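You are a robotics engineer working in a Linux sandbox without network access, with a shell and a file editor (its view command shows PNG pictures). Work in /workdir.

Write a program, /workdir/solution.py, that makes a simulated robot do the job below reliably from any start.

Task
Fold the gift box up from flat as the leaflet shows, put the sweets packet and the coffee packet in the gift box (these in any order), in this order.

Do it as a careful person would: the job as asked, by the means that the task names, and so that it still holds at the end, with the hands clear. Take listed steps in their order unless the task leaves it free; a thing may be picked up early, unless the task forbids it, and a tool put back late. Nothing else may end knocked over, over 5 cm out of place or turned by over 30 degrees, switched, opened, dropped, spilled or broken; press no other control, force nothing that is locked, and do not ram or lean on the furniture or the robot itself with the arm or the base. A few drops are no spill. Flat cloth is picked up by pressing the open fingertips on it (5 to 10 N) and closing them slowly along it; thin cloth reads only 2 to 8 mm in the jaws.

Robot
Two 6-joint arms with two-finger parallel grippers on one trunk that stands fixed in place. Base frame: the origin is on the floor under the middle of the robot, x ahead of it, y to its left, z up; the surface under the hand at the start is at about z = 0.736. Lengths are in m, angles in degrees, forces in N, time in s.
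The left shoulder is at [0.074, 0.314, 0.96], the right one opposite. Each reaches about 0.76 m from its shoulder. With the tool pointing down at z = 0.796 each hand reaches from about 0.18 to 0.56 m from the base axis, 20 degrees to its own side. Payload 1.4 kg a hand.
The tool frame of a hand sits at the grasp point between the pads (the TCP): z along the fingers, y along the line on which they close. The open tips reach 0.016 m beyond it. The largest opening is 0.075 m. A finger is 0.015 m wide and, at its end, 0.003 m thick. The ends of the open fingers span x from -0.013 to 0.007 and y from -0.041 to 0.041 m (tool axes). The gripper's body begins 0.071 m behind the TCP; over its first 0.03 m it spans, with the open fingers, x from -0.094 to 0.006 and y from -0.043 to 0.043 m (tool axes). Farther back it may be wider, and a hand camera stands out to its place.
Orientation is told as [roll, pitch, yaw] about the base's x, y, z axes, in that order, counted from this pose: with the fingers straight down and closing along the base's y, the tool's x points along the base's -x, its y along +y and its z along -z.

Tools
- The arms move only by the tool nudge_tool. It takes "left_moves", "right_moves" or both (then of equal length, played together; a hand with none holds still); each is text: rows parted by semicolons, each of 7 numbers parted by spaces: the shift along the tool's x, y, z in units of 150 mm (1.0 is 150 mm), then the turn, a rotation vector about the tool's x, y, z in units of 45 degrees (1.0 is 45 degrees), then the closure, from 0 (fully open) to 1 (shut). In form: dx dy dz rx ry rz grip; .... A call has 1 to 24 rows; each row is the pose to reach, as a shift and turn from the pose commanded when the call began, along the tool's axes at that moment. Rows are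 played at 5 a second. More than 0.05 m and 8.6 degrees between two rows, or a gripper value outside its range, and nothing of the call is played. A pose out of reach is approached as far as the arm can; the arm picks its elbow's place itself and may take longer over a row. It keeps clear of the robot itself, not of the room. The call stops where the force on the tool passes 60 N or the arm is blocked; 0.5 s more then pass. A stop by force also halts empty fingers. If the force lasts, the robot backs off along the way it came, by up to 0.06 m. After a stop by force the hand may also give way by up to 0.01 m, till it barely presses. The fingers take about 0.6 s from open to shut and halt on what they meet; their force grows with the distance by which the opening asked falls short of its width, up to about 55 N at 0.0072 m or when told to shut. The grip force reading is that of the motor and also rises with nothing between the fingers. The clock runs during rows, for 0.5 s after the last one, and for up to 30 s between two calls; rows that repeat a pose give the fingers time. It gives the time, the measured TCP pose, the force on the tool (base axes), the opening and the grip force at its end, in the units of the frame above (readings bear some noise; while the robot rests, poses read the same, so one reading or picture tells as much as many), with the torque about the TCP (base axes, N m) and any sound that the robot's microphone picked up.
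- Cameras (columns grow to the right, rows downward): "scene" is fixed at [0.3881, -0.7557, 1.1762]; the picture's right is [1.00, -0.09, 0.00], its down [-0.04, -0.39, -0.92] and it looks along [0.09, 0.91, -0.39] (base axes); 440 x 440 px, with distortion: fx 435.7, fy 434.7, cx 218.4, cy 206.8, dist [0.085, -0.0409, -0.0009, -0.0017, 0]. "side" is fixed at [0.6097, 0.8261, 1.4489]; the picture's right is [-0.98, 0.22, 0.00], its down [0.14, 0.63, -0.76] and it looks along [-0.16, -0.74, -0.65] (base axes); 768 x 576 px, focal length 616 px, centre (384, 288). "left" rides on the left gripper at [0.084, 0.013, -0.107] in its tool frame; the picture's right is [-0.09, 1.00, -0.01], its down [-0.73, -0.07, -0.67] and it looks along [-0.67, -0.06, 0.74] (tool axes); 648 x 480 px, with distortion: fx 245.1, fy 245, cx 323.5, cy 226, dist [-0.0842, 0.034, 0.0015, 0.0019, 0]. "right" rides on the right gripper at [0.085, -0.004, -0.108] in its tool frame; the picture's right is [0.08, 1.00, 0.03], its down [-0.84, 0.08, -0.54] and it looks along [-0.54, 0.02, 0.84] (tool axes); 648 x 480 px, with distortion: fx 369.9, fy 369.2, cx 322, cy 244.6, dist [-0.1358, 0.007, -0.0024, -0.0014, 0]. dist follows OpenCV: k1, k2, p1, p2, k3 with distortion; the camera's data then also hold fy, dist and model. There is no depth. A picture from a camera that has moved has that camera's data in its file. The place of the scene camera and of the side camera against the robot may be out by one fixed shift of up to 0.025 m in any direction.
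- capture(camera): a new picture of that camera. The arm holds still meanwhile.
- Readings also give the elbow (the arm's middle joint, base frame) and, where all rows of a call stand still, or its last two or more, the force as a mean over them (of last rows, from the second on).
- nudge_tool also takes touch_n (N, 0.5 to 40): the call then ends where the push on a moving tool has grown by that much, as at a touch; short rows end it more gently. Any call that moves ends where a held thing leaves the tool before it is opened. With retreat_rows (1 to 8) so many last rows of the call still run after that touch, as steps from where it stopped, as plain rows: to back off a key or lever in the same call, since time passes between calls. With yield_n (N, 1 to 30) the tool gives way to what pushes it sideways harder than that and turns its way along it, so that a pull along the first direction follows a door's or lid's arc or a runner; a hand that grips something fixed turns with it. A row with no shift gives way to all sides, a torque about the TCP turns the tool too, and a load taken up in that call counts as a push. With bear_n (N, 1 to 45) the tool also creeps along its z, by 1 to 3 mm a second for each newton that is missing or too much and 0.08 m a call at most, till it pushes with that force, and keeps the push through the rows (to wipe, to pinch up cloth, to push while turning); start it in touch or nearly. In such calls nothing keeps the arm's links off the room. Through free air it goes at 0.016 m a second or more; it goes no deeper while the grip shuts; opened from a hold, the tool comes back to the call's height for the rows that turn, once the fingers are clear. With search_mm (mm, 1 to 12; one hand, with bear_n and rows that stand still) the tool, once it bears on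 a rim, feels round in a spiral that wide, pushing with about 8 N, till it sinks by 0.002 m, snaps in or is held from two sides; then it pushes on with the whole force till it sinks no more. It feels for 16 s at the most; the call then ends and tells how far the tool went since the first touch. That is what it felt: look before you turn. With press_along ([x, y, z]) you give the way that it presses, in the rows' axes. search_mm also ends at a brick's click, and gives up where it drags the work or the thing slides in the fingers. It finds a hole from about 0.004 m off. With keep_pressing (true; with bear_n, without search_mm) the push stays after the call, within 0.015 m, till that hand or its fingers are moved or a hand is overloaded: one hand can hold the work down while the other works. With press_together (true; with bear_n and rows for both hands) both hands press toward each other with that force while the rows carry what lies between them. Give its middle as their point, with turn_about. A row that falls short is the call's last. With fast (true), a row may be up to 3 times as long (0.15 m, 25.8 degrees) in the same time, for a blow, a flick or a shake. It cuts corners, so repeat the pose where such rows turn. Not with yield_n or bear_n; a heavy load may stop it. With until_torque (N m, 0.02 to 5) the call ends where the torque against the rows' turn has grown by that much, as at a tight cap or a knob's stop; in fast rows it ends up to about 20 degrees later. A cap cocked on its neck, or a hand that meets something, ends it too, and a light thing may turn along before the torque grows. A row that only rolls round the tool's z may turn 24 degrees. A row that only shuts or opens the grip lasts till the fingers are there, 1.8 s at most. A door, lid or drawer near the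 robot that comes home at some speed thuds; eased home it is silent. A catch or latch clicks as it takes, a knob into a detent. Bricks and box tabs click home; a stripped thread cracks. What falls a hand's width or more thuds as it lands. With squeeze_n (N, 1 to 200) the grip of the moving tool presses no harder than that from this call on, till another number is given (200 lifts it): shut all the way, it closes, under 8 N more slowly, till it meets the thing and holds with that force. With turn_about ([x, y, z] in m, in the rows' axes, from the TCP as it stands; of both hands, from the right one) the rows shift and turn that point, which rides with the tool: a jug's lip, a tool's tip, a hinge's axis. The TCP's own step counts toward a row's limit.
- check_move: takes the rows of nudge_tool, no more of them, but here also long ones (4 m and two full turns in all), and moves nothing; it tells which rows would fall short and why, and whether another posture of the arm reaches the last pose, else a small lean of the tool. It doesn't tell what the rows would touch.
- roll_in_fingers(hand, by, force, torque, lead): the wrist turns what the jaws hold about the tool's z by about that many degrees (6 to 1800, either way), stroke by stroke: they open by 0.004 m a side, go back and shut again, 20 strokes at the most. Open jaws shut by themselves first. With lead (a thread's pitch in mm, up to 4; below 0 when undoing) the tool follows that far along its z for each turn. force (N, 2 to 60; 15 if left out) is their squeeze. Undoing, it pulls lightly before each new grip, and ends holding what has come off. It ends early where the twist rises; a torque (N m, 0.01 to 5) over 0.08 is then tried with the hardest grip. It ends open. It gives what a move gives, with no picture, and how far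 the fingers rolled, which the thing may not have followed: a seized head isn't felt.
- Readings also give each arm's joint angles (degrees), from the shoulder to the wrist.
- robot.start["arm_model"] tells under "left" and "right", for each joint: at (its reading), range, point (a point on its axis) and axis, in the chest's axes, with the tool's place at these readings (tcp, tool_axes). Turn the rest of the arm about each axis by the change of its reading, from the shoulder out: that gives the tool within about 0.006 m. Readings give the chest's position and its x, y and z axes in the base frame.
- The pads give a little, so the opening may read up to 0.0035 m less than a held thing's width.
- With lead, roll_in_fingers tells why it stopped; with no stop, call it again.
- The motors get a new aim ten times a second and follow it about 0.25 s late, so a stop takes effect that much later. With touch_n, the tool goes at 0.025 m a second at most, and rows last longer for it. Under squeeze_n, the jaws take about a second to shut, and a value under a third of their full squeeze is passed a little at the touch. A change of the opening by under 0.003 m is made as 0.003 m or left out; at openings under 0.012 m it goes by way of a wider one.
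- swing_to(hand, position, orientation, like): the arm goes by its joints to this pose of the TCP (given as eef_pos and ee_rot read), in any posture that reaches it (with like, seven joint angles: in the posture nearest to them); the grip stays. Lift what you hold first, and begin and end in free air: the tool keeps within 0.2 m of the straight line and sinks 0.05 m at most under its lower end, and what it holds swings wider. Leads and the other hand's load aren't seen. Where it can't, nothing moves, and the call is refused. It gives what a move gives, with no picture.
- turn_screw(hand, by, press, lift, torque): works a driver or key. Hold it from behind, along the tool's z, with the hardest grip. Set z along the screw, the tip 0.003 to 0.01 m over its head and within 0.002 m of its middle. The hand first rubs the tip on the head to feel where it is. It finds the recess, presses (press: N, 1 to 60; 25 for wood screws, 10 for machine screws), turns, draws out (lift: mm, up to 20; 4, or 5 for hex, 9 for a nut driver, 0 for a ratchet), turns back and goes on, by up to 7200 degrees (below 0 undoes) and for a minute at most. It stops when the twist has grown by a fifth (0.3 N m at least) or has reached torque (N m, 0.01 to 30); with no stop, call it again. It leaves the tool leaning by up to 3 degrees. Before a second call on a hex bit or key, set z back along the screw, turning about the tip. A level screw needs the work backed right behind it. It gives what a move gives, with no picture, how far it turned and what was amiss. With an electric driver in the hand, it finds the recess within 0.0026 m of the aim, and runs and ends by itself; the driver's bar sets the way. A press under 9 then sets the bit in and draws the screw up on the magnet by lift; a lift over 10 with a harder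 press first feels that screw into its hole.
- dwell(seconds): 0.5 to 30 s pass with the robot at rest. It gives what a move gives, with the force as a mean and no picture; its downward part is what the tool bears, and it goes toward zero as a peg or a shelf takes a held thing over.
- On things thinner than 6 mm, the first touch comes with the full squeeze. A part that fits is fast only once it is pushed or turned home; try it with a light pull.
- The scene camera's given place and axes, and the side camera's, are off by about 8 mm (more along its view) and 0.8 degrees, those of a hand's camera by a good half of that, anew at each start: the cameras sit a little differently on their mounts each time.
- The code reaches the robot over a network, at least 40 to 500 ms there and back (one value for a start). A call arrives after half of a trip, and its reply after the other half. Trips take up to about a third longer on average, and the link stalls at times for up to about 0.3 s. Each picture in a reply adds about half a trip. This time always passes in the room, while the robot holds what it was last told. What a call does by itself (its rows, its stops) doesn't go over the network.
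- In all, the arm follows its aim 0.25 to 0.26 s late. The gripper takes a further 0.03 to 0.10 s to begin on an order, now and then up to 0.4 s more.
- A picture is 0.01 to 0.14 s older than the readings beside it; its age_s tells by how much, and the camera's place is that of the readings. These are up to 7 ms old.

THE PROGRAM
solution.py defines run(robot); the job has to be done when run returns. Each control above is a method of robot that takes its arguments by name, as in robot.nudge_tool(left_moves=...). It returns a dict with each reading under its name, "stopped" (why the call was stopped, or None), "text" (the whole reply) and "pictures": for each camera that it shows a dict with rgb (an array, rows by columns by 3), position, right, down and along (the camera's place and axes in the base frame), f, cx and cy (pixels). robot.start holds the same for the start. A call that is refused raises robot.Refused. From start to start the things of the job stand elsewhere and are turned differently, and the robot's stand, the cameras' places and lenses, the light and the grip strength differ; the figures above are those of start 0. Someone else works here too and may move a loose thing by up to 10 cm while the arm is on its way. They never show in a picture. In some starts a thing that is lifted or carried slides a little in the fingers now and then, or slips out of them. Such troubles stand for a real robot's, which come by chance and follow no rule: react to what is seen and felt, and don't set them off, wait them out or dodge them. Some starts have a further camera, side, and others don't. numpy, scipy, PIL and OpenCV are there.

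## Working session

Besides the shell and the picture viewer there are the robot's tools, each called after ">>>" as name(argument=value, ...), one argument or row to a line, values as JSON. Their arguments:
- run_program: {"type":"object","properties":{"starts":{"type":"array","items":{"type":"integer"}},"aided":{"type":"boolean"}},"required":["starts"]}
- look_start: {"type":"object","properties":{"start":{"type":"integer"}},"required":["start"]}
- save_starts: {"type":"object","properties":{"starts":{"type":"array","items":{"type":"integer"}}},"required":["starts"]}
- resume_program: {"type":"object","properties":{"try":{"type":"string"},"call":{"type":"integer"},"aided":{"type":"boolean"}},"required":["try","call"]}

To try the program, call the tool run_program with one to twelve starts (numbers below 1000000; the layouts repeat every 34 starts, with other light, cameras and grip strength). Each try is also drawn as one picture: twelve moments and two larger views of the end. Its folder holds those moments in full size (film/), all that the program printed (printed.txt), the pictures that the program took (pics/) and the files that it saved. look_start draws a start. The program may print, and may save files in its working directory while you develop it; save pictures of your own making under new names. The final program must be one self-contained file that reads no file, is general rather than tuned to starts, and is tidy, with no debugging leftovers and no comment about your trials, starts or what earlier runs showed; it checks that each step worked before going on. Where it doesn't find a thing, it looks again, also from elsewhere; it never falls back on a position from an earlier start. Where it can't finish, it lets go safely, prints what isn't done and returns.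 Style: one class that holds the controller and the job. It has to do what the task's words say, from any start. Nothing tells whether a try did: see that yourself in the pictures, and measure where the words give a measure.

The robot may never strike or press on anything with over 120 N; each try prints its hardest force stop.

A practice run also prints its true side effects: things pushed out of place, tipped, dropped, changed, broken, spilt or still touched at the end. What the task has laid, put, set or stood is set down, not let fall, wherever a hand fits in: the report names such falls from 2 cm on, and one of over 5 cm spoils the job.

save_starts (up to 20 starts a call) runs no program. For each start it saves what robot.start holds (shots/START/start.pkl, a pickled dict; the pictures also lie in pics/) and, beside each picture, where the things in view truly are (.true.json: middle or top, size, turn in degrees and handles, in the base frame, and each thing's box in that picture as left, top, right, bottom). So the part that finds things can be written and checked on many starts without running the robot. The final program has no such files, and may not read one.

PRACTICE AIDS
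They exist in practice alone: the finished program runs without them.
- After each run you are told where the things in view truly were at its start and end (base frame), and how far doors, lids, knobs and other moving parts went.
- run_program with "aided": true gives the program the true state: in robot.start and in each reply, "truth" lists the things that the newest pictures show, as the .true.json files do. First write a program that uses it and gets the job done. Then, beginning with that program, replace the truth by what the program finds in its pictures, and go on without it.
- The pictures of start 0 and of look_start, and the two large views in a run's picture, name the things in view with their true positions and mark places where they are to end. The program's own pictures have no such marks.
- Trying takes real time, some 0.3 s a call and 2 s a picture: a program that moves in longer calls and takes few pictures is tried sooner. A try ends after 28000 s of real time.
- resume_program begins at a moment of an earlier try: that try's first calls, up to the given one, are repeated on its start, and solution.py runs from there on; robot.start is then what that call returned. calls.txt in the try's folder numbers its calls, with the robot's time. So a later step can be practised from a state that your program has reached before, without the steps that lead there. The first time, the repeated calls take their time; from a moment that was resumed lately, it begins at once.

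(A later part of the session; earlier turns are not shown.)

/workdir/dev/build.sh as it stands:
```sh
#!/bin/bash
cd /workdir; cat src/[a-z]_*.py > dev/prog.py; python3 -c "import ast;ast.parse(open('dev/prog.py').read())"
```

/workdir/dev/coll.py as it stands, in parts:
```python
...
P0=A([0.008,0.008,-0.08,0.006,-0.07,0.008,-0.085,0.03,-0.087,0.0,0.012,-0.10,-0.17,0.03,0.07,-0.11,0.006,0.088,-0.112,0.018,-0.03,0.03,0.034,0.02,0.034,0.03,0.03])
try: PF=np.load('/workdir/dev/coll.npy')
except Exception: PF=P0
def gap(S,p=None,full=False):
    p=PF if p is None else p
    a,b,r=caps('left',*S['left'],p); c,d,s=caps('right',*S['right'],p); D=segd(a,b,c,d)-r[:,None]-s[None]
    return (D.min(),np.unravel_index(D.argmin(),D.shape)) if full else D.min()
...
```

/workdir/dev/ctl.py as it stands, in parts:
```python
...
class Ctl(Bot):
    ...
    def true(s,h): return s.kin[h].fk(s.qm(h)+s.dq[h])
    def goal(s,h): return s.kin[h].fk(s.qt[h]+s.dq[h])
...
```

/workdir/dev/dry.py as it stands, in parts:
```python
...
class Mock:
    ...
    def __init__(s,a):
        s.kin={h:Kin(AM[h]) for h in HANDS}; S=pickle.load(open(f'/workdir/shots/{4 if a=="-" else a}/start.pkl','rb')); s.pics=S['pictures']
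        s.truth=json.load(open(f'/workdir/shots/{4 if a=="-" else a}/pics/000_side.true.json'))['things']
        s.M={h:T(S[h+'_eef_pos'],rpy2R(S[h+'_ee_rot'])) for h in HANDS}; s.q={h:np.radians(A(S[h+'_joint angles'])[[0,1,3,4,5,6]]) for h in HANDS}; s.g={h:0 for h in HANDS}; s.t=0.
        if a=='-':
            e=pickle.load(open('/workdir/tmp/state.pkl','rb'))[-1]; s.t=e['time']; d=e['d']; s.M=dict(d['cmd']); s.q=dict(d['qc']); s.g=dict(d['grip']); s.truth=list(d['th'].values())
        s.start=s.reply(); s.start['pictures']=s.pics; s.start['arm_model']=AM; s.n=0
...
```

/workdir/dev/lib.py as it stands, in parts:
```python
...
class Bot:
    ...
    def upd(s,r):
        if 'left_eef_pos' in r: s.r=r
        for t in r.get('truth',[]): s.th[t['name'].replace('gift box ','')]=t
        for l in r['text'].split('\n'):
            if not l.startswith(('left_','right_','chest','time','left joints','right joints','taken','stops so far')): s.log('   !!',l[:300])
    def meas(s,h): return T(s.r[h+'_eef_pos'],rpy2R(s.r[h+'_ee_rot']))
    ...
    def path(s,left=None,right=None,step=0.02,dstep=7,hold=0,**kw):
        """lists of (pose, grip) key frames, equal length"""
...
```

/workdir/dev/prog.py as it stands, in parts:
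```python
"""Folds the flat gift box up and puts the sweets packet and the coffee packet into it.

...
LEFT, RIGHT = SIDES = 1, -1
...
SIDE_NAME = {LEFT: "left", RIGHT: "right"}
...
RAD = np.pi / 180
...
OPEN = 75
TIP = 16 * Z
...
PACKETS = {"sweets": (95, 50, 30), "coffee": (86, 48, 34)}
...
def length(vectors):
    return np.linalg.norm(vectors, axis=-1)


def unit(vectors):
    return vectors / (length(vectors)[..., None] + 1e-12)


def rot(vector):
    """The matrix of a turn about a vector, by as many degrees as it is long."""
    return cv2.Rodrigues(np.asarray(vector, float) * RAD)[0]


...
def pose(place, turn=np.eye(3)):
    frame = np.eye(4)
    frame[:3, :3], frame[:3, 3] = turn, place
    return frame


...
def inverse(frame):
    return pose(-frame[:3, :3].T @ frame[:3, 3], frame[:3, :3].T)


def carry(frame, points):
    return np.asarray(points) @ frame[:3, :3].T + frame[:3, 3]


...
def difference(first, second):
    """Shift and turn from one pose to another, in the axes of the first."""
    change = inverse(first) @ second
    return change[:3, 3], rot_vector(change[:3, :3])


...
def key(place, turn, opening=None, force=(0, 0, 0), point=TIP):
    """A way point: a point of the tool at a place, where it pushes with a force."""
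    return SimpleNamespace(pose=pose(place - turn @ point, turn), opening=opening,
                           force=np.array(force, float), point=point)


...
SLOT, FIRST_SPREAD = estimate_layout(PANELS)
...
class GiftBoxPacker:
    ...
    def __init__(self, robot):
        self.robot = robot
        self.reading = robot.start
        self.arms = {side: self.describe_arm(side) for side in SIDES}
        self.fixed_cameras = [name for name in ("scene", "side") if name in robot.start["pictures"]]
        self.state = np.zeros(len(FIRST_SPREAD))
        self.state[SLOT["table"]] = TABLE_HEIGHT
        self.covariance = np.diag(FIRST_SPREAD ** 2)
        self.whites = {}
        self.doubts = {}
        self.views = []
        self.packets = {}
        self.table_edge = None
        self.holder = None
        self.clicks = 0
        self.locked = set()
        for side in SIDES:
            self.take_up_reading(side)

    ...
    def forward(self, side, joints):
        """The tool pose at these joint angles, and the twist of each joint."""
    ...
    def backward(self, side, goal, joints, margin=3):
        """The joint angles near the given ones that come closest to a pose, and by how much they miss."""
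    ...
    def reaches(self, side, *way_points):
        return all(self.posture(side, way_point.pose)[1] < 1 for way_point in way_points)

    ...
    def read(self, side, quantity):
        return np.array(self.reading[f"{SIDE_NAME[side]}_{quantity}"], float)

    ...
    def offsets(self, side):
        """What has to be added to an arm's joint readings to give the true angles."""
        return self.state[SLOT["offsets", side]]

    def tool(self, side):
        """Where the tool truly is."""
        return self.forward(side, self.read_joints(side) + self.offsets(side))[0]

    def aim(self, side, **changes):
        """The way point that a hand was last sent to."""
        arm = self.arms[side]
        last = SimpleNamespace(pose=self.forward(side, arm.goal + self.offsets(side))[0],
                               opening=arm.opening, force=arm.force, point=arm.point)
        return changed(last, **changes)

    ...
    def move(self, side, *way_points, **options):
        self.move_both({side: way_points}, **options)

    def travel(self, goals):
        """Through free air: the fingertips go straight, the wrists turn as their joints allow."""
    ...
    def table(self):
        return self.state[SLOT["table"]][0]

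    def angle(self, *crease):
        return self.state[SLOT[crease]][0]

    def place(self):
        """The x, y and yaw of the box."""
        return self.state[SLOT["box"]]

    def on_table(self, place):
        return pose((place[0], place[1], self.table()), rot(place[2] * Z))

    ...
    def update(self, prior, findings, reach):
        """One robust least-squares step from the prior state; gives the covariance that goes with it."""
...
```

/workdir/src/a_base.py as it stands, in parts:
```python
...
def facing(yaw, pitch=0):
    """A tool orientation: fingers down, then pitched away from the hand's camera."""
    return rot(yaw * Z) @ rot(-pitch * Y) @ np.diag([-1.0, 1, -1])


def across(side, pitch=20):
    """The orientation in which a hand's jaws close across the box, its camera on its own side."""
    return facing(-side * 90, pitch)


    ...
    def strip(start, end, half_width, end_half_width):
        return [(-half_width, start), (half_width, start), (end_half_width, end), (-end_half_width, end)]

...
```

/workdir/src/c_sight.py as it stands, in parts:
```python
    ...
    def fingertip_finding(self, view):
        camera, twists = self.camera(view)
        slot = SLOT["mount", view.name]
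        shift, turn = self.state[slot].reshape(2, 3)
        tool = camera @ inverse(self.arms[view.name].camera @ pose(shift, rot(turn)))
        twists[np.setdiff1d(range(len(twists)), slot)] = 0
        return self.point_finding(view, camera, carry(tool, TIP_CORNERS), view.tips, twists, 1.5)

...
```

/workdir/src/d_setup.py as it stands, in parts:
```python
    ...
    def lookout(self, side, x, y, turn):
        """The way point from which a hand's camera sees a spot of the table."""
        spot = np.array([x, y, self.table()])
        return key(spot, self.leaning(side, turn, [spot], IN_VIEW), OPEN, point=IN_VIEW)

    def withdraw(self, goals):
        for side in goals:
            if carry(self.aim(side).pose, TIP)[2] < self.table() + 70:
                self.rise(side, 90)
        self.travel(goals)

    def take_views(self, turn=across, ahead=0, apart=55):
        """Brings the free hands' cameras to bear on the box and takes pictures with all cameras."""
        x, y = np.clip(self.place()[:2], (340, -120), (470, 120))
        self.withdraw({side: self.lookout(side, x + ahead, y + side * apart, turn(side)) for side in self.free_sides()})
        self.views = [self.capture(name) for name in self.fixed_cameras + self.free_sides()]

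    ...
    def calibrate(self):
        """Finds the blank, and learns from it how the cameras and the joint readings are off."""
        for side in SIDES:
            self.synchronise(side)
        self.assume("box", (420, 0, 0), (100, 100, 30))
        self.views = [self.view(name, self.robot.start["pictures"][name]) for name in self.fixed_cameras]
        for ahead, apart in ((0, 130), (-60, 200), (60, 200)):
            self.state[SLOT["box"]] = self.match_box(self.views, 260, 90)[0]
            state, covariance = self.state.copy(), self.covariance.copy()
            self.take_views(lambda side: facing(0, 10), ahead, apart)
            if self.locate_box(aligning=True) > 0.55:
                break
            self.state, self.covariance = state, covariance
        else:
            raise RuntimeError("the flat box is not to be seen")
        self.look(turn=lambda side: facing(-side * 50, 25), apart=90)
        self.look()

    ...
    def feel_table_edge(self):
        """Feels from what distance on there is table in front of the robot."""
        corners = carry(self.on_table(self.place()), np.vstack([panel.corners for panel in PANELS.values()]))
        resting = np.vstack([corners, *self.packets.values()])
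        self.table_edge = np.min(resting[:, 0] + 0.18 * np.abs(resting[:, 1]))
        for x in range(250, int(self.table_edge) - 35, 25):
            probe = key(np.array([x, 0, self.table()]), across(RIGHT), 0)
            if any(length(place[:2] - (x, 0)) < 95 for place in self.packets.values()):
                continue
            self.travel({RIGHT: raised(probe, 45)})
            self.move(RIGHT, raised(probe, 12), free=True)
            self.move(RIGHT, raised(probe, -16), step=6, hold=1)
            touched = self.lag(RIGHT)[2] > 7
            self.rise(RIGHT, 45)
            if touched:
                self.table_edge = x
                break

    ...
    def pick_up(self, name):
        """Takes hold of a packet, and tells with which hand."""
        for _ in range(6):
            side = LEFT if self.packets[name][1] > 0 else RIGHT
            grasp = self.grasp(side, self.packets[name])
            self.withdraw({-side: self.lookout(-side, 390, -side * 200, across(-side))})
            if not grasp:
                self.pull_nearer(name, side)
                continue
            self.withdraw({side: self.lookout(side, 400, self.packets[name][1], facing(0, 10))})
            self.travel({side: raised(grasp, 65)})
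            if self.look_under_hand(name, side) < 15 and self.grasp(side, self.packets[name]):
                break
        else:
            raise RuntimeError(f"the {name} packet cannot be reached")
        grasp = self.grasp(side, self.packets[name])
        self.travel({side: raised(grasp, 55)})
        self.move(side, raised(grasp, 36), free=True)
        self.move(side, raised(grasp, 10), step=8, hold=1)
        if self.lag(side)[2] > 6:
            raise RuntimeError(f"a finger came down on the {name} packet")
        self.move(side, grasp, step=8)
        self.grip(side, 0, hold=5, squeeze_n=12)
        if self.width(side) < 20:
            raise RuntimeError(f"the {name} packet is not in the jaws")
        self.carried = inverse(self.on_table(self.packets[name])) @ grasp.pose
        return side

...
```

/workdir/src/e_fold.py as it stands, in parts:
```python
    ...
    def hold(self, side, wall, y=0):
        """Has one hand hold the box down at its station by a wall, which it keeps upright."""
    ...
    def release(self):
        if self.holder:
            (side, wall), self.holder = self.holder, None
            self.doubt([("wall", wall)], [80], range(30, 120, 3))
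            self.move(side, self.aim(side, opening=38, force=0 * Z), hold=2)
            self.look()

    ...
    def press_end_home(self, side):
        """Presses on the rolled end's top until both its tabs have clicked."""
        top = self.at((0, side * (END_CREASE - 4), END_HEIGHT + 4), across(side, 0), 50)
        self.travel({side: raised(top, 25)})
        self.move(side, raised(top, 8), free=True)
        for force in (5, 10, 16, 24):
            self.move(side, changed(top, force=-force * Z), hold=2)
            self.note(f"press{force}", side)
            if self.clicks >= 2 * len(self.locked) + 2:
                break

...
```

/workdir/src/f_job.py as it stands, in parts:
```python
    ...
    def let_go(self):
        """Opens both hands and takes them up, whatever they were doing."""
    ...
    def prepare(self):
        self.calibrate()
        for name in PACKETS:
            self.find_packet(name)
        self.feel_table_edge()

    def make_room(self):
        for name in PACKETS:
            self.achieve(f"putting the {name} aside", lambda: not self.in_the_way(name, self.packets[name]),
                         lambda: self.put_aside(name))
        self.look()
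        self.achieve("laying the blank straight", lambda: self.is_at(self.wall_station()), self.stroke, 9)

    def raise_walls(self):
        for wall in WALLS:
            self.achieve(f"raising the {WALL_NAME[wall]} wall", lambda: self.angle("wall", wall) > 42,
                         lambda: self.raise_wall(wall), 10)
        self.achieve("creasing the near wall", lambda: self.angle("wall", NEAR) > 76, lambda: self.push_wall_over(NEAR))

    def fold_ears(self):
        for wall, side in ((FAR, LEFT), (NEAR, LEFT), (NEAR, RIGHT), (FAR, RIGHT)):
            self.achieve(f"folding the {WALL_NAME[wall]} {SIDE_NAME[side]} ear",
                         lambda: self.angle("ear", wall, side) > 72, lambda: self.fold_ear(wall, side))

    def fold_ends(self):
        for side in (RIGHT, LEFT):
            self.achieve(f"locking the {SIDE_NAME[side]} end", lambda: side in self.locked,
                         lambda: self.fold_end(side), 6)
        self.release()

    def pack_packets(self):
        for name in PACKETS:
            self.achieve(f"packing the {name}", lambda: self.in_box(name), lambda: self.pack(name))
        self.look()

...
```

```bash
cd /workdir && cat > dev/devrun.py <<'EOF'
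"""logging / resuming subclass"""
import sys,os,pickle,copy,time,glob,importlib,traceback,builtins
sys.path.insert(0,'/workdir/dev')
import prog
from prog import *
import cfg
I=lambda v:str(np.round(v).astype(int).tolist()).replace(' ','')
ORDER=[('wall',-1),('wall',1)]+[c for s in SIDES for c in(('ear',-1,s),('ear',1,s),('outer',s),('top',s),('inner',s))]
def fmt(a):
    g=lambda i,j:','.join('-' if a.get(c) is None else f'{a[c]:.0f}' for c in ORDER[i:j]).replace('-0','0')
    return f"W[{g(0,2)}] L[{g(2,4)}|{g(4,7)}] R[{g(7,9)}|{g(9,12)}]".replace('|0,0,0','').replace(' L[0,0]','').replace(' R[0,0]','')
class Spy:
    def __init__(s,robot,dev): s._r=robot; s._d=dev; s.start=robot.start; s.Refused=robot.Refused
    def __getattr__(s,n):
        def f(**k):
            r=getattr(s._r,n)(**k); s._d.heard(r); return r
        return f
class Dev(GiftBoxPacker):
    def __init__(s,robot):
        s.f=open('log.txt','a'); s.th={}; s.names={}; s.fresh=set(); s.stage=0; s.nlook=0; s.t0=time.time(); s.states=[]
        prog.print=lambda *a:s.log('PRINT',*a)
        if robot.start['time']>0.05:
            S=pickle.load(open('/workdir/tmp/state.pkl','rb')); s.__dict__.update(S); s.robot=Spy(robot,s); s.views=[]; s.log('resumed',S['reading']['time'],robot.start['time'])
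        else:
            super().__init__(Spy(robot,s))
        n=int(os.getcwd().rsplit('start',1)[1]) if 'start' in os.getcwd() else 0
        if cfg.NOSIDE(n): s.fixed_cameras=['scene']
        s.log('cams',s.fixed_cameras); s.heard(robot.start)
    def log(s,*a): print(*a,file=s.f); s.f.flush()
    def heard(s,r):
        if 'truth' in r:
            s.fresh={t['name'] for t in r['truth']}; s.th.update({t['name']:t for t in r['truth']})
        for l in r['text'].split('\n'):
            if not l.startswith(('left_','right_','chest','time','left joints','right joints','taken','stops so far')): s.log('   !!',l[:200])
    def true_place(s):
        t=s.th['gift box']; y0=s.place()[2]; y=t['yaw']-90; a,c='gift box left outer wall','gift box right outer wall'
        if a in s.fresh and c in s.fresh:
            d=np.array(s.th[a]['pivot'])-s.th[c]['pivot']; y=np.degrees(np.arctan2(d[1],d[0]))-90
        return np.array([t['centre'][0]*1e3,t['centre'][1]*1e3,(y-y0+90)%180-90+y0])
    def true_angles(s):
        B=inverse(s.on_table(s.true_place())); o={}
        for n,t in s.th.items():
            if 'now' not in t: continue
            if n in s.fresh:
                x,y=(int(v) for v in np.sign(carry(B,np.array(t['pivot'])*1e3)[:2]))
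                s.names[n]=('ear',x,y) if 'ear' in n else ('outer',y) if 'outer' in n else ('top',y) if 'top' in n else ('inner',y) if 'inner' in n else ('wall',x)
            if n in s.names: o[s.names[n]]=t['now']
        return o
    def note(s,tag,side):
        o=f"  [{tag}] {s.reading['time']:.0f}s "; B=s.on_table(s.place())
        if 'gift box' in s.th: o+=f"moved{I(s.true_place()+s.err-s.place())}"+(f" tilt{s.th['gift box']['tilt']}" if s.th['gift box']['tilt'] else '')+' '+fmt(s.true_angles())
        s.log(o+f" |{SIDE_NAME[side][0]} {I(carry(inverse(B)@s.tool(side),s.arms[side].point))} lag{I(s.lag(side))} F{I(s.read(side,'force'))} w{s.width(side):.0f}")
        if tag in cfg.SNAP: s.robot.capture(camera=s.fixed_cameras[-1])
    def view(s,name,picture):
        v=super().view(name,picture); v.pic={**picture,'rgb':cv2.imencode('.png',picture['rgb'])[1]}
        v.arm=copy.deepcopy(s.arms.get(name)); return v
    def snapshot(s):
        d={k:v for k,v in vars(s).items() if k not in('robot','f','views','states','t0')}; d['reading']={k:v for k,v in s.reading.items() if k!='pictures'}; return copy.deepcopy(d)
    def record(s,kind,views,args,snap):
        s.nlook+=1; pickle.dump(dict(kind=kind,snap=snap,args=args,pics=[(v.name,v.pic,v.arm) for v in views]),open(f'look{s.nlook:03d}.pkl','wb'))
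    def locate_box(s,*a,**k):
        s.record('box',s.views,(a,k),s.snapshot()); q=super().locate_box(*a,**k); o=f"look{s.nlook} {s.reading['time']:.0f}s q{q:.2f} {I(s.place())} {fmt({c:s.angle(*c) for c in ORDER})}"
        if 'gift box' in s.th:
            s.err=s.place()-s.true_place(); T=s.true_angles(); o+=f" err{I(s.err)} z{s.table()-s.th['gift box']['foot_top_z'][0]*1e3:.0f}"
            if max([abs(s.angle(*c)-v) for c,v in T.items()]+[0])>4: o+=' TRUE '+fmt(T)
            if cfg.TRUTH:
                for c,v in T.items(): s.state[SLOT[c]]=v
                q=1
        s.log(o); return q
    def perr(s,name):
        t=s.th.get(name+' packet')
        if not t: return ''
        d=s.packets[name]-[t['centre'][0]*1e3,t['centre'][1]*1e3,t['yaw']]; d[2]=(d[2]+90)%180-90; return f'err{I(d)}'+(f" tilt{t['tilt']}" if t['tilt'] else '')
    def locate_packet(s,name,views,*a):
        s.record('packet',views,(name,a),s.snapshot()); o=super().locate_packet(name,views,*a); s.scores=getattr(s,'scores',[])[-1:]+[round(o[1]/len(views),2)]; return o
    def find_packet(s,name): super().find_packet(name); s.log(f'find{s.nlook}',name,I(s.packets[name]),s.scores,s.perr(name))
    def look_under_hand(s,name,side):
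        o=super().look_under_hand(name,side); s.log(f'under{s.nlook}',name,I(s.packets[name]),s.scores[-1],s.perr(name)); return o
    def feel_table_edge(s): super().feel_table_edge(); s.log('edge',round(s.table_edge),'offsets',*[s.offsets(h).round(1) for h in SIDES],*[I(s.state[SLOT['mount',h]][:3]) for h in SIDES])
    def keep(s,goal):
        s.states.append((goal,s.snapshot())); pickle.dump(s.states,open('states.pkl','wb')); s.log(f'== {len(s.states)-1} {goal}')
    def achieve(s,goal,done,action,*a):
        def act(): s.keep(goal); action()
        return super().achieve(goal,done,act,*a)
    def work(s):
        names=['prepare','make_room','raise_walls','fold_ears','fold_ends','pack_packets']
        try:
            while s.stage<len(names):
                getattr(s,names[s.stage])(); s.stage+=1
                if names[s.stage-1]==cfg.STOP: s.keep('end'); break
            s.log('DONE')
        except RuntimeError as e: s.log('GAVE UP',e); s.let_go()
        except Exception: s.log(traceback.format_exc()[-900:])
        s.log(f"time {s.reading['time']:.0f} real {time.time()-s.t0:.0f} cpu {time.process_time():.0f}")
EOF
cat > dev/cfg.py <<'EOF'
NOSIDE=lambda n:False
TRUTH=False
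STOP='make_room'
SNAP=()
EOF
cp solution.py dev/sol_old_steps.py
cat > solution.py <<'EOF'
import sys; sys.path.insert(0,'/workdir/dev')
from devrun import Dev
def run(robot):
    Dev(robot).work()
EOF
cp solution.py dev/sol_dev.py
cat > dev/dry2.py <<'EOF'
"""kinematic dry run with faked perception: dry2.py STARTS..."""
import sys,json,pickle,traceback; sys.path.insert(0,'/workdir/dev')
import coll, prog
from prog import *
def truth(n):
    o={}
    for c in('scene','side'):
        for t in json.load(open(f'/workdir/shots/{n}/pics/000_{c}.true.json'))['things']: o[t['name']]=t
    return o
class Dry(GiftBoxPacker):
    def __init__(s,n,edge):
        S=pickle.load(open(f'/workdir/shots/{n}/start.pkl','rb')); s.T=truth(n); s.E=edge; s.q=None; s.msg={}; s.rows=0; s.calls=0; s.pics=0; s.acts=[]
        super().__init__(SimpleNamespace(start=S)); s.q={h:s.arms[h].goal for h in SIDES}
        s.packets={k:np.r_[np.array(s.T[k+' packet']['centre'][:2])*1e3,s.T[k+' packet']['yaw']] for k in PACKETS}
    def where(s): return '/'.join(f.name for f in traceback.extract_stack() if f.filename.endswith('prog.py') and f.name not in('work','achieve','<lambda>','move','move_both','<dictcomp>'))[-45:]
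    def warn(s,k,v): k=(k,s.where()); s.msg[k]=max(s.msg.get(k,-99),round(v))
    def read_joints(s,h): return super().read_joints(h) if s.q is None else s.q[h]
    def synchronise(s,h): pass
    def note(s,*a): pass
    def capture(s,n): s.pics+=1
    def match_box(s,*a): g=s.T['gift box']; return np.r_[np.array(g['centre'][:2])*1e3,g['yaw']%180-90],1
    def locate_box(s,*a,**k): s.doubts={}; return 1
    def find_packet(s,n): pass
    def pull_nearer(s,n,h): super().pull_nearer(n,h); p=s.arms[h].points[0][:2]; s.packets[n][:2]=p+unit(s.packets[n][:2]-p)*465; s.acts.append('pull')
    def look_under_hand(s,*a): s.pics+=1; return 0
    def width(s,h): w=s.where(); return 70 if 'break' in w else 3 if 'hold' in w or 'wedge' in w else 48
    def lag(s,h): return Z*16*('feel' in s.where() and s.aim(h).pose[0,3]>s.E)
    def press_end_home(s,h): super().press_end_home(h); s.clicks+=2
    def achieve(s,goal,done,action,*a):
        def act(): s.acts.append(goal[:3]); action()
        super().achieve(goal,done,act,*a)
    def plan(s,h,wps):
        arm,o=super().plan(h,wps); d=length(np.concatenate(difference(s.forward(h,arm.goal)[0],wps[-1].pose)))
        if d>2: s.warn('miss'+SIDE_NAME[h][0],d)
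        return arm,o
    def play(s,orders,options):
        n=len(next(iter(orders.values()))); s.rows+=n; s.calls+=1+n//24; op={h:s.arms[h].opening for h in SIDES}
        for i in list(range(1,n,2))+[n-1]:
            for h in orders: s.q[h]=s.backward(h,orders[h][i].pose,s.q[h],0)[0]; op[h]=orders[h][i].opening
            S={}
            for h in SIDES:
                M=s.forward(h,s.q[h])[0]; cz=carry(M,[88,0,-110])[2]-s.table()
                if cz<55: s.warn('camlow',-cz)
                M[:3,3]/=1e3; S[SIDE_NAME[h]]=(M,1-op[h]/75,s.q[h]*RAD)
            g=coll.gap(S)*1e3
            if g<15: s.warn('gap',-g)
        for h in orders: s.q[h]=s.arms[h].goal
if __name__=='__main__':
    full=sys.argv[1]=='full'
    for a in sys.argv[2:]:
        n,_,e=a.partition(':'); b=Dry(int(n),float(e or (360 if n=='0' else 240))); prog.print=lambda *a:print('   ',b.where(),*a)
        try: b.work() if full else (b.prepare(),b.make_room())
        except RuntimeError as e: print('   FAIL',e)
        print(a,'E',round(b.table_edge),'rows',b.rows,'calls',b.calls,'pics',b.pics,' '.join(b.acts),[p[:2].round().astype(int).tolist() for p in b.packets.values()])
        for k,v in b.msg.items(): print('     ',*k,abs(v) if k[0][0]=='m' else -v)
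EOF
dev/build.sh && time python3 dev/dry2.py full 4 0
```

```text
     The box is folded and both packets are in it.
4 E 278 rows 1877 calls 229 pics 111 put lay rai rai rai rai cre fol fol fol fol loc loc loc loc pac pac [[390, -5], [390, -95]]
      gap raise_walls/raise_wall/break_crease/travel -14
      gap raise_walls/raise_wall/break_crease 3
      gap alls/raise_wall/look/take_views/withdraw/rise 8
      camlow raise_walls/raise_wall/break_crease 18
      camlow raise_walls/raise_wall/break_crease/grip 18
      gap fold_ends/fold_end/press_end_home -9
      gap d_ends/fold_end/look/take_views/withdraw/rise -1
     The box is folded and both packets are in it.
0 E 396 rows 2019 calls 251 pics 111 put lay rai rai rai rai cre fol fol fol fol loc loc loc loc pac pac [[450, -5], [450, -95]]
      camlow make_room/stroke/slide 44
      camlow raise_walls/raise_wall/break_crease 9
      camlow raise_walls/raise_wall/break_crease/grip 9
      gap raise_walls/push_wall_over/hold 0
      missl fold_ears/fold_ear/hold/travel 2
      gap fold_ends/fold_end/press_end_home -6
      gap d_ends/fold_end/look/take_views/withdraw/rise -4
      missr fold_ends/fold_end/hold/travel 7
      missr fold_ends/fold_end/hold 5
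real	0m9.273s
user	0m8.793s
sys	0m0.118s
```

```bash
cd /workdir && cat > dev/ed.py <<'EOF'
import glob
def rep(a,b,n=1):
    hits=[f for f in sorted(glob.glob('/workdir/src/*.py')) if a in open(f).read()]
    c=sum(open(f).read().count(a) for f in hits)
    if c!=n: print('!! MISMATCH',c,repr(a[:70])); return
    for f in hits: s=open(f).read(); open(f,'w').write(s.replace(a,b))
def method(name,text):
    """replace a whole method (or delete it with text='')"""
    import re
    for f in sorted(glob.glob('/workdir/src/*.py')):
        s=open(f).read(); m=re.search(r'(    @staticmethod\n)?    def '+name+r'\(.*?(?=\n    (def |@|# ---)|\n\ndef |\Z)',s,re.S)
        if m: open(f,'w').write(s[:m.start()]+(text.strip('\n')+'\n' if text else '')+(s[m.end()+(not text):] or ('\n' if text else ''))); return
    print('!! NO METHOD',name)
EOF
python3 - <<'EOF'
import sys; sys.path.insert(0,'/workdir/dev')
from ed import *
rep("ahead=0, apart=55)","ahead=0, apart=110)")
rep("facing(-side * 50, 25), apart=90)","facing(-side * 50, 25), apart=70)")
rep("across(side, 0), 50)","across(side, 15), 50)")
rep("range(250, int(self.table_edge) - 35, 25)","range(250, int(self.table_edge) - 10, 20)")
rep('''        if self.holder:
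            (side, wall), self.holder = self.holder, None
''','''        if self.holder:
            self.hold(*self.holder)
            (side, wall), self.holder = self.holder, None
''')
EOF
sed -i "s/if cz<55: s.warn('camlow',-cz)/if cz<55 and not s.arms[h].force.any(): s.warn('camlow',-cz)/" dev/dry2.py
dev/build.sh && python3 dev/dry2.py full 4 0 && python3 dev/dry2.py pre $(seq 1 33) | sed 's/rows.*pics [0-9]*//; s/, /,/g' | grep -v "camlow make_room/stroke/slide"
```

```text
     The box is folded and both packets are in it.
4 E 250 rows 1951 calls 240 pics 117 put lay rai rai rai rai cre fol fol fol fol loc loc loc loc pac pac [[390, 45], [390, -45]]
     The box is folded and both packets are in it.
0 E 370 rows 2091 calls 265 pics 117 put lay rai rai rai rai cre fol fol fol fol loc loc loc loc pac pac [[440, 45], [440, -45]]
1 E 250  put lay [[223,390],[390,-368]]
2 E 250  put lay [[390,368],[516,-419]]
3 E 250  put lay lay [[427,441],[390,-368]]
4 E 250  put lay [[390,368],[424,-394]]
5 E 250  put lay [[390,368],[339,-445]]
6 E 250  put lay [[553,420],[390,-368]]
7 E 250  put lay [[390,368],[451,-468]]
8 E 250  put lay [[390,368],[533,-456]]
9 E 249  put put lay lay [[390,368],[390,-368]]
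10 E 211  put lay lay [[373,372],[390,-368]]
11 E 235  put lay [[390,368],[340,-505]]
12 E 250  put lay [[390,368],[400,-447]]
13 E 224  put lay lay [[377,351],[390,-368]]
14 E 250  put put lay [[390,368],[390,-368]]
15 E 179  put lay [[390,368],[379,-345]]
16 E 250  put lay [[390,368],[431,-465]]
17 E 250  put lay lay [[390,368],[529,-420]]
18 E 250  put lay [[390,368],[458,-465]]
      gap prepare/feel_table_edge/travel -11
      gap prepare/feel_table_edge 12
      gap prepare/feel_table_edge/rise 9
      gap make_room/put_aside/pick_up/withdraw/travel 14
19 E 250  put put pull lay [[390,368],[390,-413]]
20 E 250  put lay [[390,368],[274,-425]]
21 E 250  put put pull lay lay [[390,368],[390,-368]]
22 E 237  put lay [[390,368],[245,-373]]
23 E 235  put lay lay [[390,368],[441,-369]]
24 E 195  put lay lay lay [[390,368],[377,-386]]
25 E 250  put lay [[390,368],[292,-464]]
      gap prepare/feel_table_edge/travel 11
26 E 229  put put lay [[390,368],[390,-368]]
27 E 250  put lay [[390,368],[491,-456]]
28 E 201  put pull lay [[424,450],[390,-368]]
29 E 250  put lay [[390,368],[348,-410]]
30 E 250  put lay lay [[390,368],[347,-496]]
31 E 231  put pull lay lay [[390,368],[409,-510]]
32 E 250  put lay lay [[390,368],[405,-425]]
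33 E 221  put lay [[345,382],[390,-368]]
```

```bash
cd /workdir && python3 - <<'EOF'
import sys; sys.path.insert(0,'/workdir/dev')
from ed import *
rep("            self.withdraw({-side: self.lookout(-side, 390, -side * 200, across(-side))})\n","            self.stand_aside(-side)\n")
rep('''    def take_views(self''','''    def stand_aside(self, side):
        self.withdraw({side: self.lookout(side, 390, side * 200, across(side))})

    def take_views(self''')
rep('''        for x in range(250, int(self.table_edge)''','''        self.stand_aside(LEFT)
        for x in range(250, int(self.table_edge)''')
EOF
sed -i "s/STOP=.*/STOP=None/" dev/cfg.py; dev/build.sh
```

```text
(no output)
```

>>> run_program(
  starts=[4],
  aided=true,
)

```text
start 4: the program ran to its end; ended at 210 s after 151 calls; force stops 0; side effects: none; picture: runs/041_start4/film.png
truly, at the start (base frame, m): gift box middle [0.407, -0.094, 0.732], turned -87.0 degrees; sweets packet middle [0.253, 0.223, 0.745], turned -95.0 degrees; gift box inside top [0.411, -0.094, 0.734], turned -87.0 degrees; coffee packet middle [0.424, -0.394, 0.749], turned 28.0 degrees; gift box left front ear middle [0.306, 0.036, 0.732], turned to 0.0 degrees (shut 90.0, open 0.0); gift box left outer wall middle [0.4, 0.044, 0.732], turned to 0.0 degrees (shut 90.0, open 0.0); gift box left wall top middle [0.398, 0.076, 0.732], turned to 0.0 degrees (shut 90.0, open 0.0); gift box left inner wall middle [0.397, 0.108, 0.732], turned to 0.0 degrees (shut 90.0, open 0.0); gift box front wall middle [0.311, -0.099, 0.732], turned to 0.0 degrees (shut 90.0, open 0.0); gift box right front ear middle [0.319, -0.233, 0.732], turned to 0.0 degrees (shut 90.0, open 0.0); gift box right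 wall top middle [0.415, -0.263, 0.732], turned to 0.0 degrees (shut 90.0, open 0.0); gift box left back ear middle [0.494, 0.045, 0.732], turned to 0.0 degrees (shut 90.0, open 0.0); gift box right outer wall middle [0.414, -0.231, 0.732], turned to 0.0 degrees (shut 90.0, open 0.0); gift box right inner wall middle [0.417, -0.295, 0.732], turned to 0.0 degrees (shut 90.0, open 0.0); gift box back wall middle [0.502, -0.089, 0.732], turned to 0.0 degrees (shut 90.0, open 0.0); gift box right back ear middle [0.508, -0.224, 0.732], turned to 0.0 degrees (shut 90.0, open 0.0)
truly, at the end (base frame, m): gift box middle [0.41, -0.013, 0.732], turned -86.0 degrees; sweets packet middle [0.42, 0.362, 0.745], turned 0.0 degrees; gift box inside top [0.414, -0.013, 0.734], turned -86.0 degrees; coffee packet middle [0.424, -0.394, 0.749], turned 28.0 degrees; gift box right inner wall middle [0.422, -0.214, 0.732], turned to -0.0 degrees (shut 90.0, open 0.0); gift box right wall top middle [0.421, -0.183, 0.732], turned to -0.0 degrees (shut 90.0, open 0.0); gift box left inner wall middle [0.398, 0.188, 0.732], turned to -0.0 degrees (shut 90.0, open 0.0); gift box left wall top middle [0.4, 0.156, 0.732], turned to -0.0 degrees (shut 90.0, open 0.0); gift box right outer wall middle [0.419, -0.15, 0.732], turned to 0.0 degrees (shut 90.0, open 0.0); gift box left outer wall middle [0.402, 0.124, 0.732], turned to 0.0 degrees (shut 90.0, open 0.0); gift box right front ear middle [0.324, -0.153, 0.732], turned to 0.0 degrees (shut 90.0, open 0.0); gift box left back ear middle [0.496, 0.127, 0.732], turned to 0.0 degrees (shut 90.0, open 0.0); gift box left front ear middle [0.308, 0.116, 0.732], turned to 0.0 degrees (shut 90.0, open 0.0); gift box right back ear middle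 [0.512, -0.142, 0.732], turned to 0.0 degrees (shut 90.0, open 0.0); gift box front wall middle [0.315, -0.019, 0.732], turned to 0.0 degrees (shut 90.0, open 0.0); gift box back wall middle [0.506, -0.007, 0.732], turned to 0.1 degrees (shut 90.0, open 0.0)
truly, parts that move: gift box left front ear turns from 90 (shut) to 0 (open) degrees: 0 at the start, 0 to 0 on the way, 0 at the end; gift box left outer wall turns from 90 (shut) to 0 (open) degrees: 0 at the start, 0 to 0.1 on the way, 0 at the end; gift box left wall top turns from 90 (shut) to 0 (open) degrees: 0 at the start, 0 to 0 on the way, -0 at the end; gift box left inner wall turns from 90 (shut) to 0 (open) degrees: 0 at the start, 0 to 0 on the way, -0 at the end; gift box front wall turns from 90 (shut) to 0 (open) degrees: 0 at the start, 0 to 0 on the way, 0 at the end; gift box right front ear turns from 90 (shut) to 0 (open) degrees: 0 at the start, 0 to 0 on the way, 0 at the end; gift box right wall top turns from 90 (shut) to 0 (open) degrees: 0 at the start, 0 to 0 on the way, -0 at the end; gift box left back ear turns from 90 (shut) to 0 (open) degrees: 0 at the start, 0 to 0 on the way, 0 at the end
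```

```bash
cd /workdir && cut -c1-170 runs/041*/log.txt | head -50; tail -1 runs/041*/log.txt
```

```text
cams ['scene', 'side']
look1 4s q0.94 [403,-99,3] W[0,0] err[-4,-5,0] z-6
look2 8s q0.91 [403,-94,3] W[0,0] err[-4,0,0] z-7
look3 12s q0.94 [402,-93,3] W[0,0] err[-5,1,0] z-8
find5 sweets [247,222,-96] [0.6, 0.03] err[-6,-1,-1]
find7 coffee [420,-397,29] [0.03, 0.49] err[-4,-3,1]
edge 272 offsets [-0.6 -0.   0.2  2.   0.8  1. ] [ 0.1 -0.3  0.   1.5 -0.2 -0.4] [1,-2,3] [-1,-5,-4]
== 0 putting the sweets aside
under8 sweets [243,227,-93] 0.88 err[-10,4,2]
PRINT Setback with putting the sweets aside: the sweets packet has slipped out
look9 64s q0.94 [401,-93,3] W[0,0] err[-6,1,0] z-8
find11 sweets [247,223,-96] [0.6, 0.03] err[-7,-1,0]
find13 coffee [420,-397,29] [0.04, 0.52] err[-4,-3,1]
== 1 putting the sweets aside
under14 sweets [244,227,-96] 0.89 err[-10,3,0]
under15 sweets [407,363,0] 0.95 err[-13,1,0]
look16 98s q0.94 [401,-93,3] W[0,0] err[-6,1,0] z-8
== 2 laying the blank straight
look17 111s q0.95 [404,-20,3] W[0,0] err[-6,2,0] z-8
== 3 laying the blank straight
look18 123s q0.95 [403,-15,3] W[0,0] err[-6,2,0] z-8
== 4 laying the blank straight
look19 134s q0.95 [403,-14,3] W[0,0] err[-7,2,0] z-8
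== 5 laying the blank straight
look20 146s q0.95 [402,-14,3] W[0,0] err[-7,2,0] z-8
== 6 laying the blank straight
look21 158s q0.95 [403,-12,3] W[0,0] err[-6,3,0] z-8
== 7 laying the blank straight
look22 169s q0.95 [402,-11,3] W[0,0] err[-7,3,0] z-8
== 8 laying the blank straight
look23 180s q0.95 [404,-11,3] W[0,0] err[-6,3,0] z-8
== 9 laying the blank straight
look24 191s q0.95 [403,-10,4] W[0,0] err[-7,4,0] z-8
== 10 laying the blank straight
look25 203s q0.95 [403,-10,4] W[0,0] err[-7,3,0] z-8
GAVE UP laying the blank straight did not succeed
time 210 real 177 cpu 12
time 210 real 177 cpu 12
```

```bash
cd /workdir && python3 - <<'EOF'
import sys; sys.path.insert(0,'/workdir/dev')
from ed import *
rep("view.tips, twists, 1.5)","view.tips, -twists, 1.5)")
EOF
dev/build.sh
cat > dev/calexp.py <<'EOF'
from devrun import *
class Exp(Dev):
    def work(s):
        s.calibrate(); rng=np.random.default_rng(int(s.place()[0]*10)); out=[]
        for h in SIDES:
            s.withdraw({-h:s.lookout(-h,330,-h*380,across(-h))}); n=0
            while n<22:
                u=rng.uniform; R=rot(-h*u(-5,35)*X*(n%3==0))@facing(-h*u(-20,100)*(n%3!=0),u(-5,28)); d=u(60,230)
                spot=carry(s.on_table(s.place()),[u(-90,90),h*u(0,190),0]); k=key(spot,R,OPEN,point=np.array([85-0.36*(d+107),0,d])); tip=carry(k.pose,TIP)
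                if tip[2]<s.table()+62 or not s.reaches(h,k): continue
                s.travel({h:k}); s.move(h,s.aim(h),hold=1); v=s.capture(h); out.append((h,v.pic,v.arm)); n+=1
        v=s.capture('side'); pickle.dump(dict(snap=s.snapshot(),pics=out),open('cal.pkl','wb')); s.log('real',time.time()-s.t0)
EOF
cat > solution.py <<'EOF'
import sys; sys.path.insert(0,'/workdir/dev')
from calexp import Exp
def run(robot):
    Exp(robot).work()
EOF
```

```text
(no output)
```

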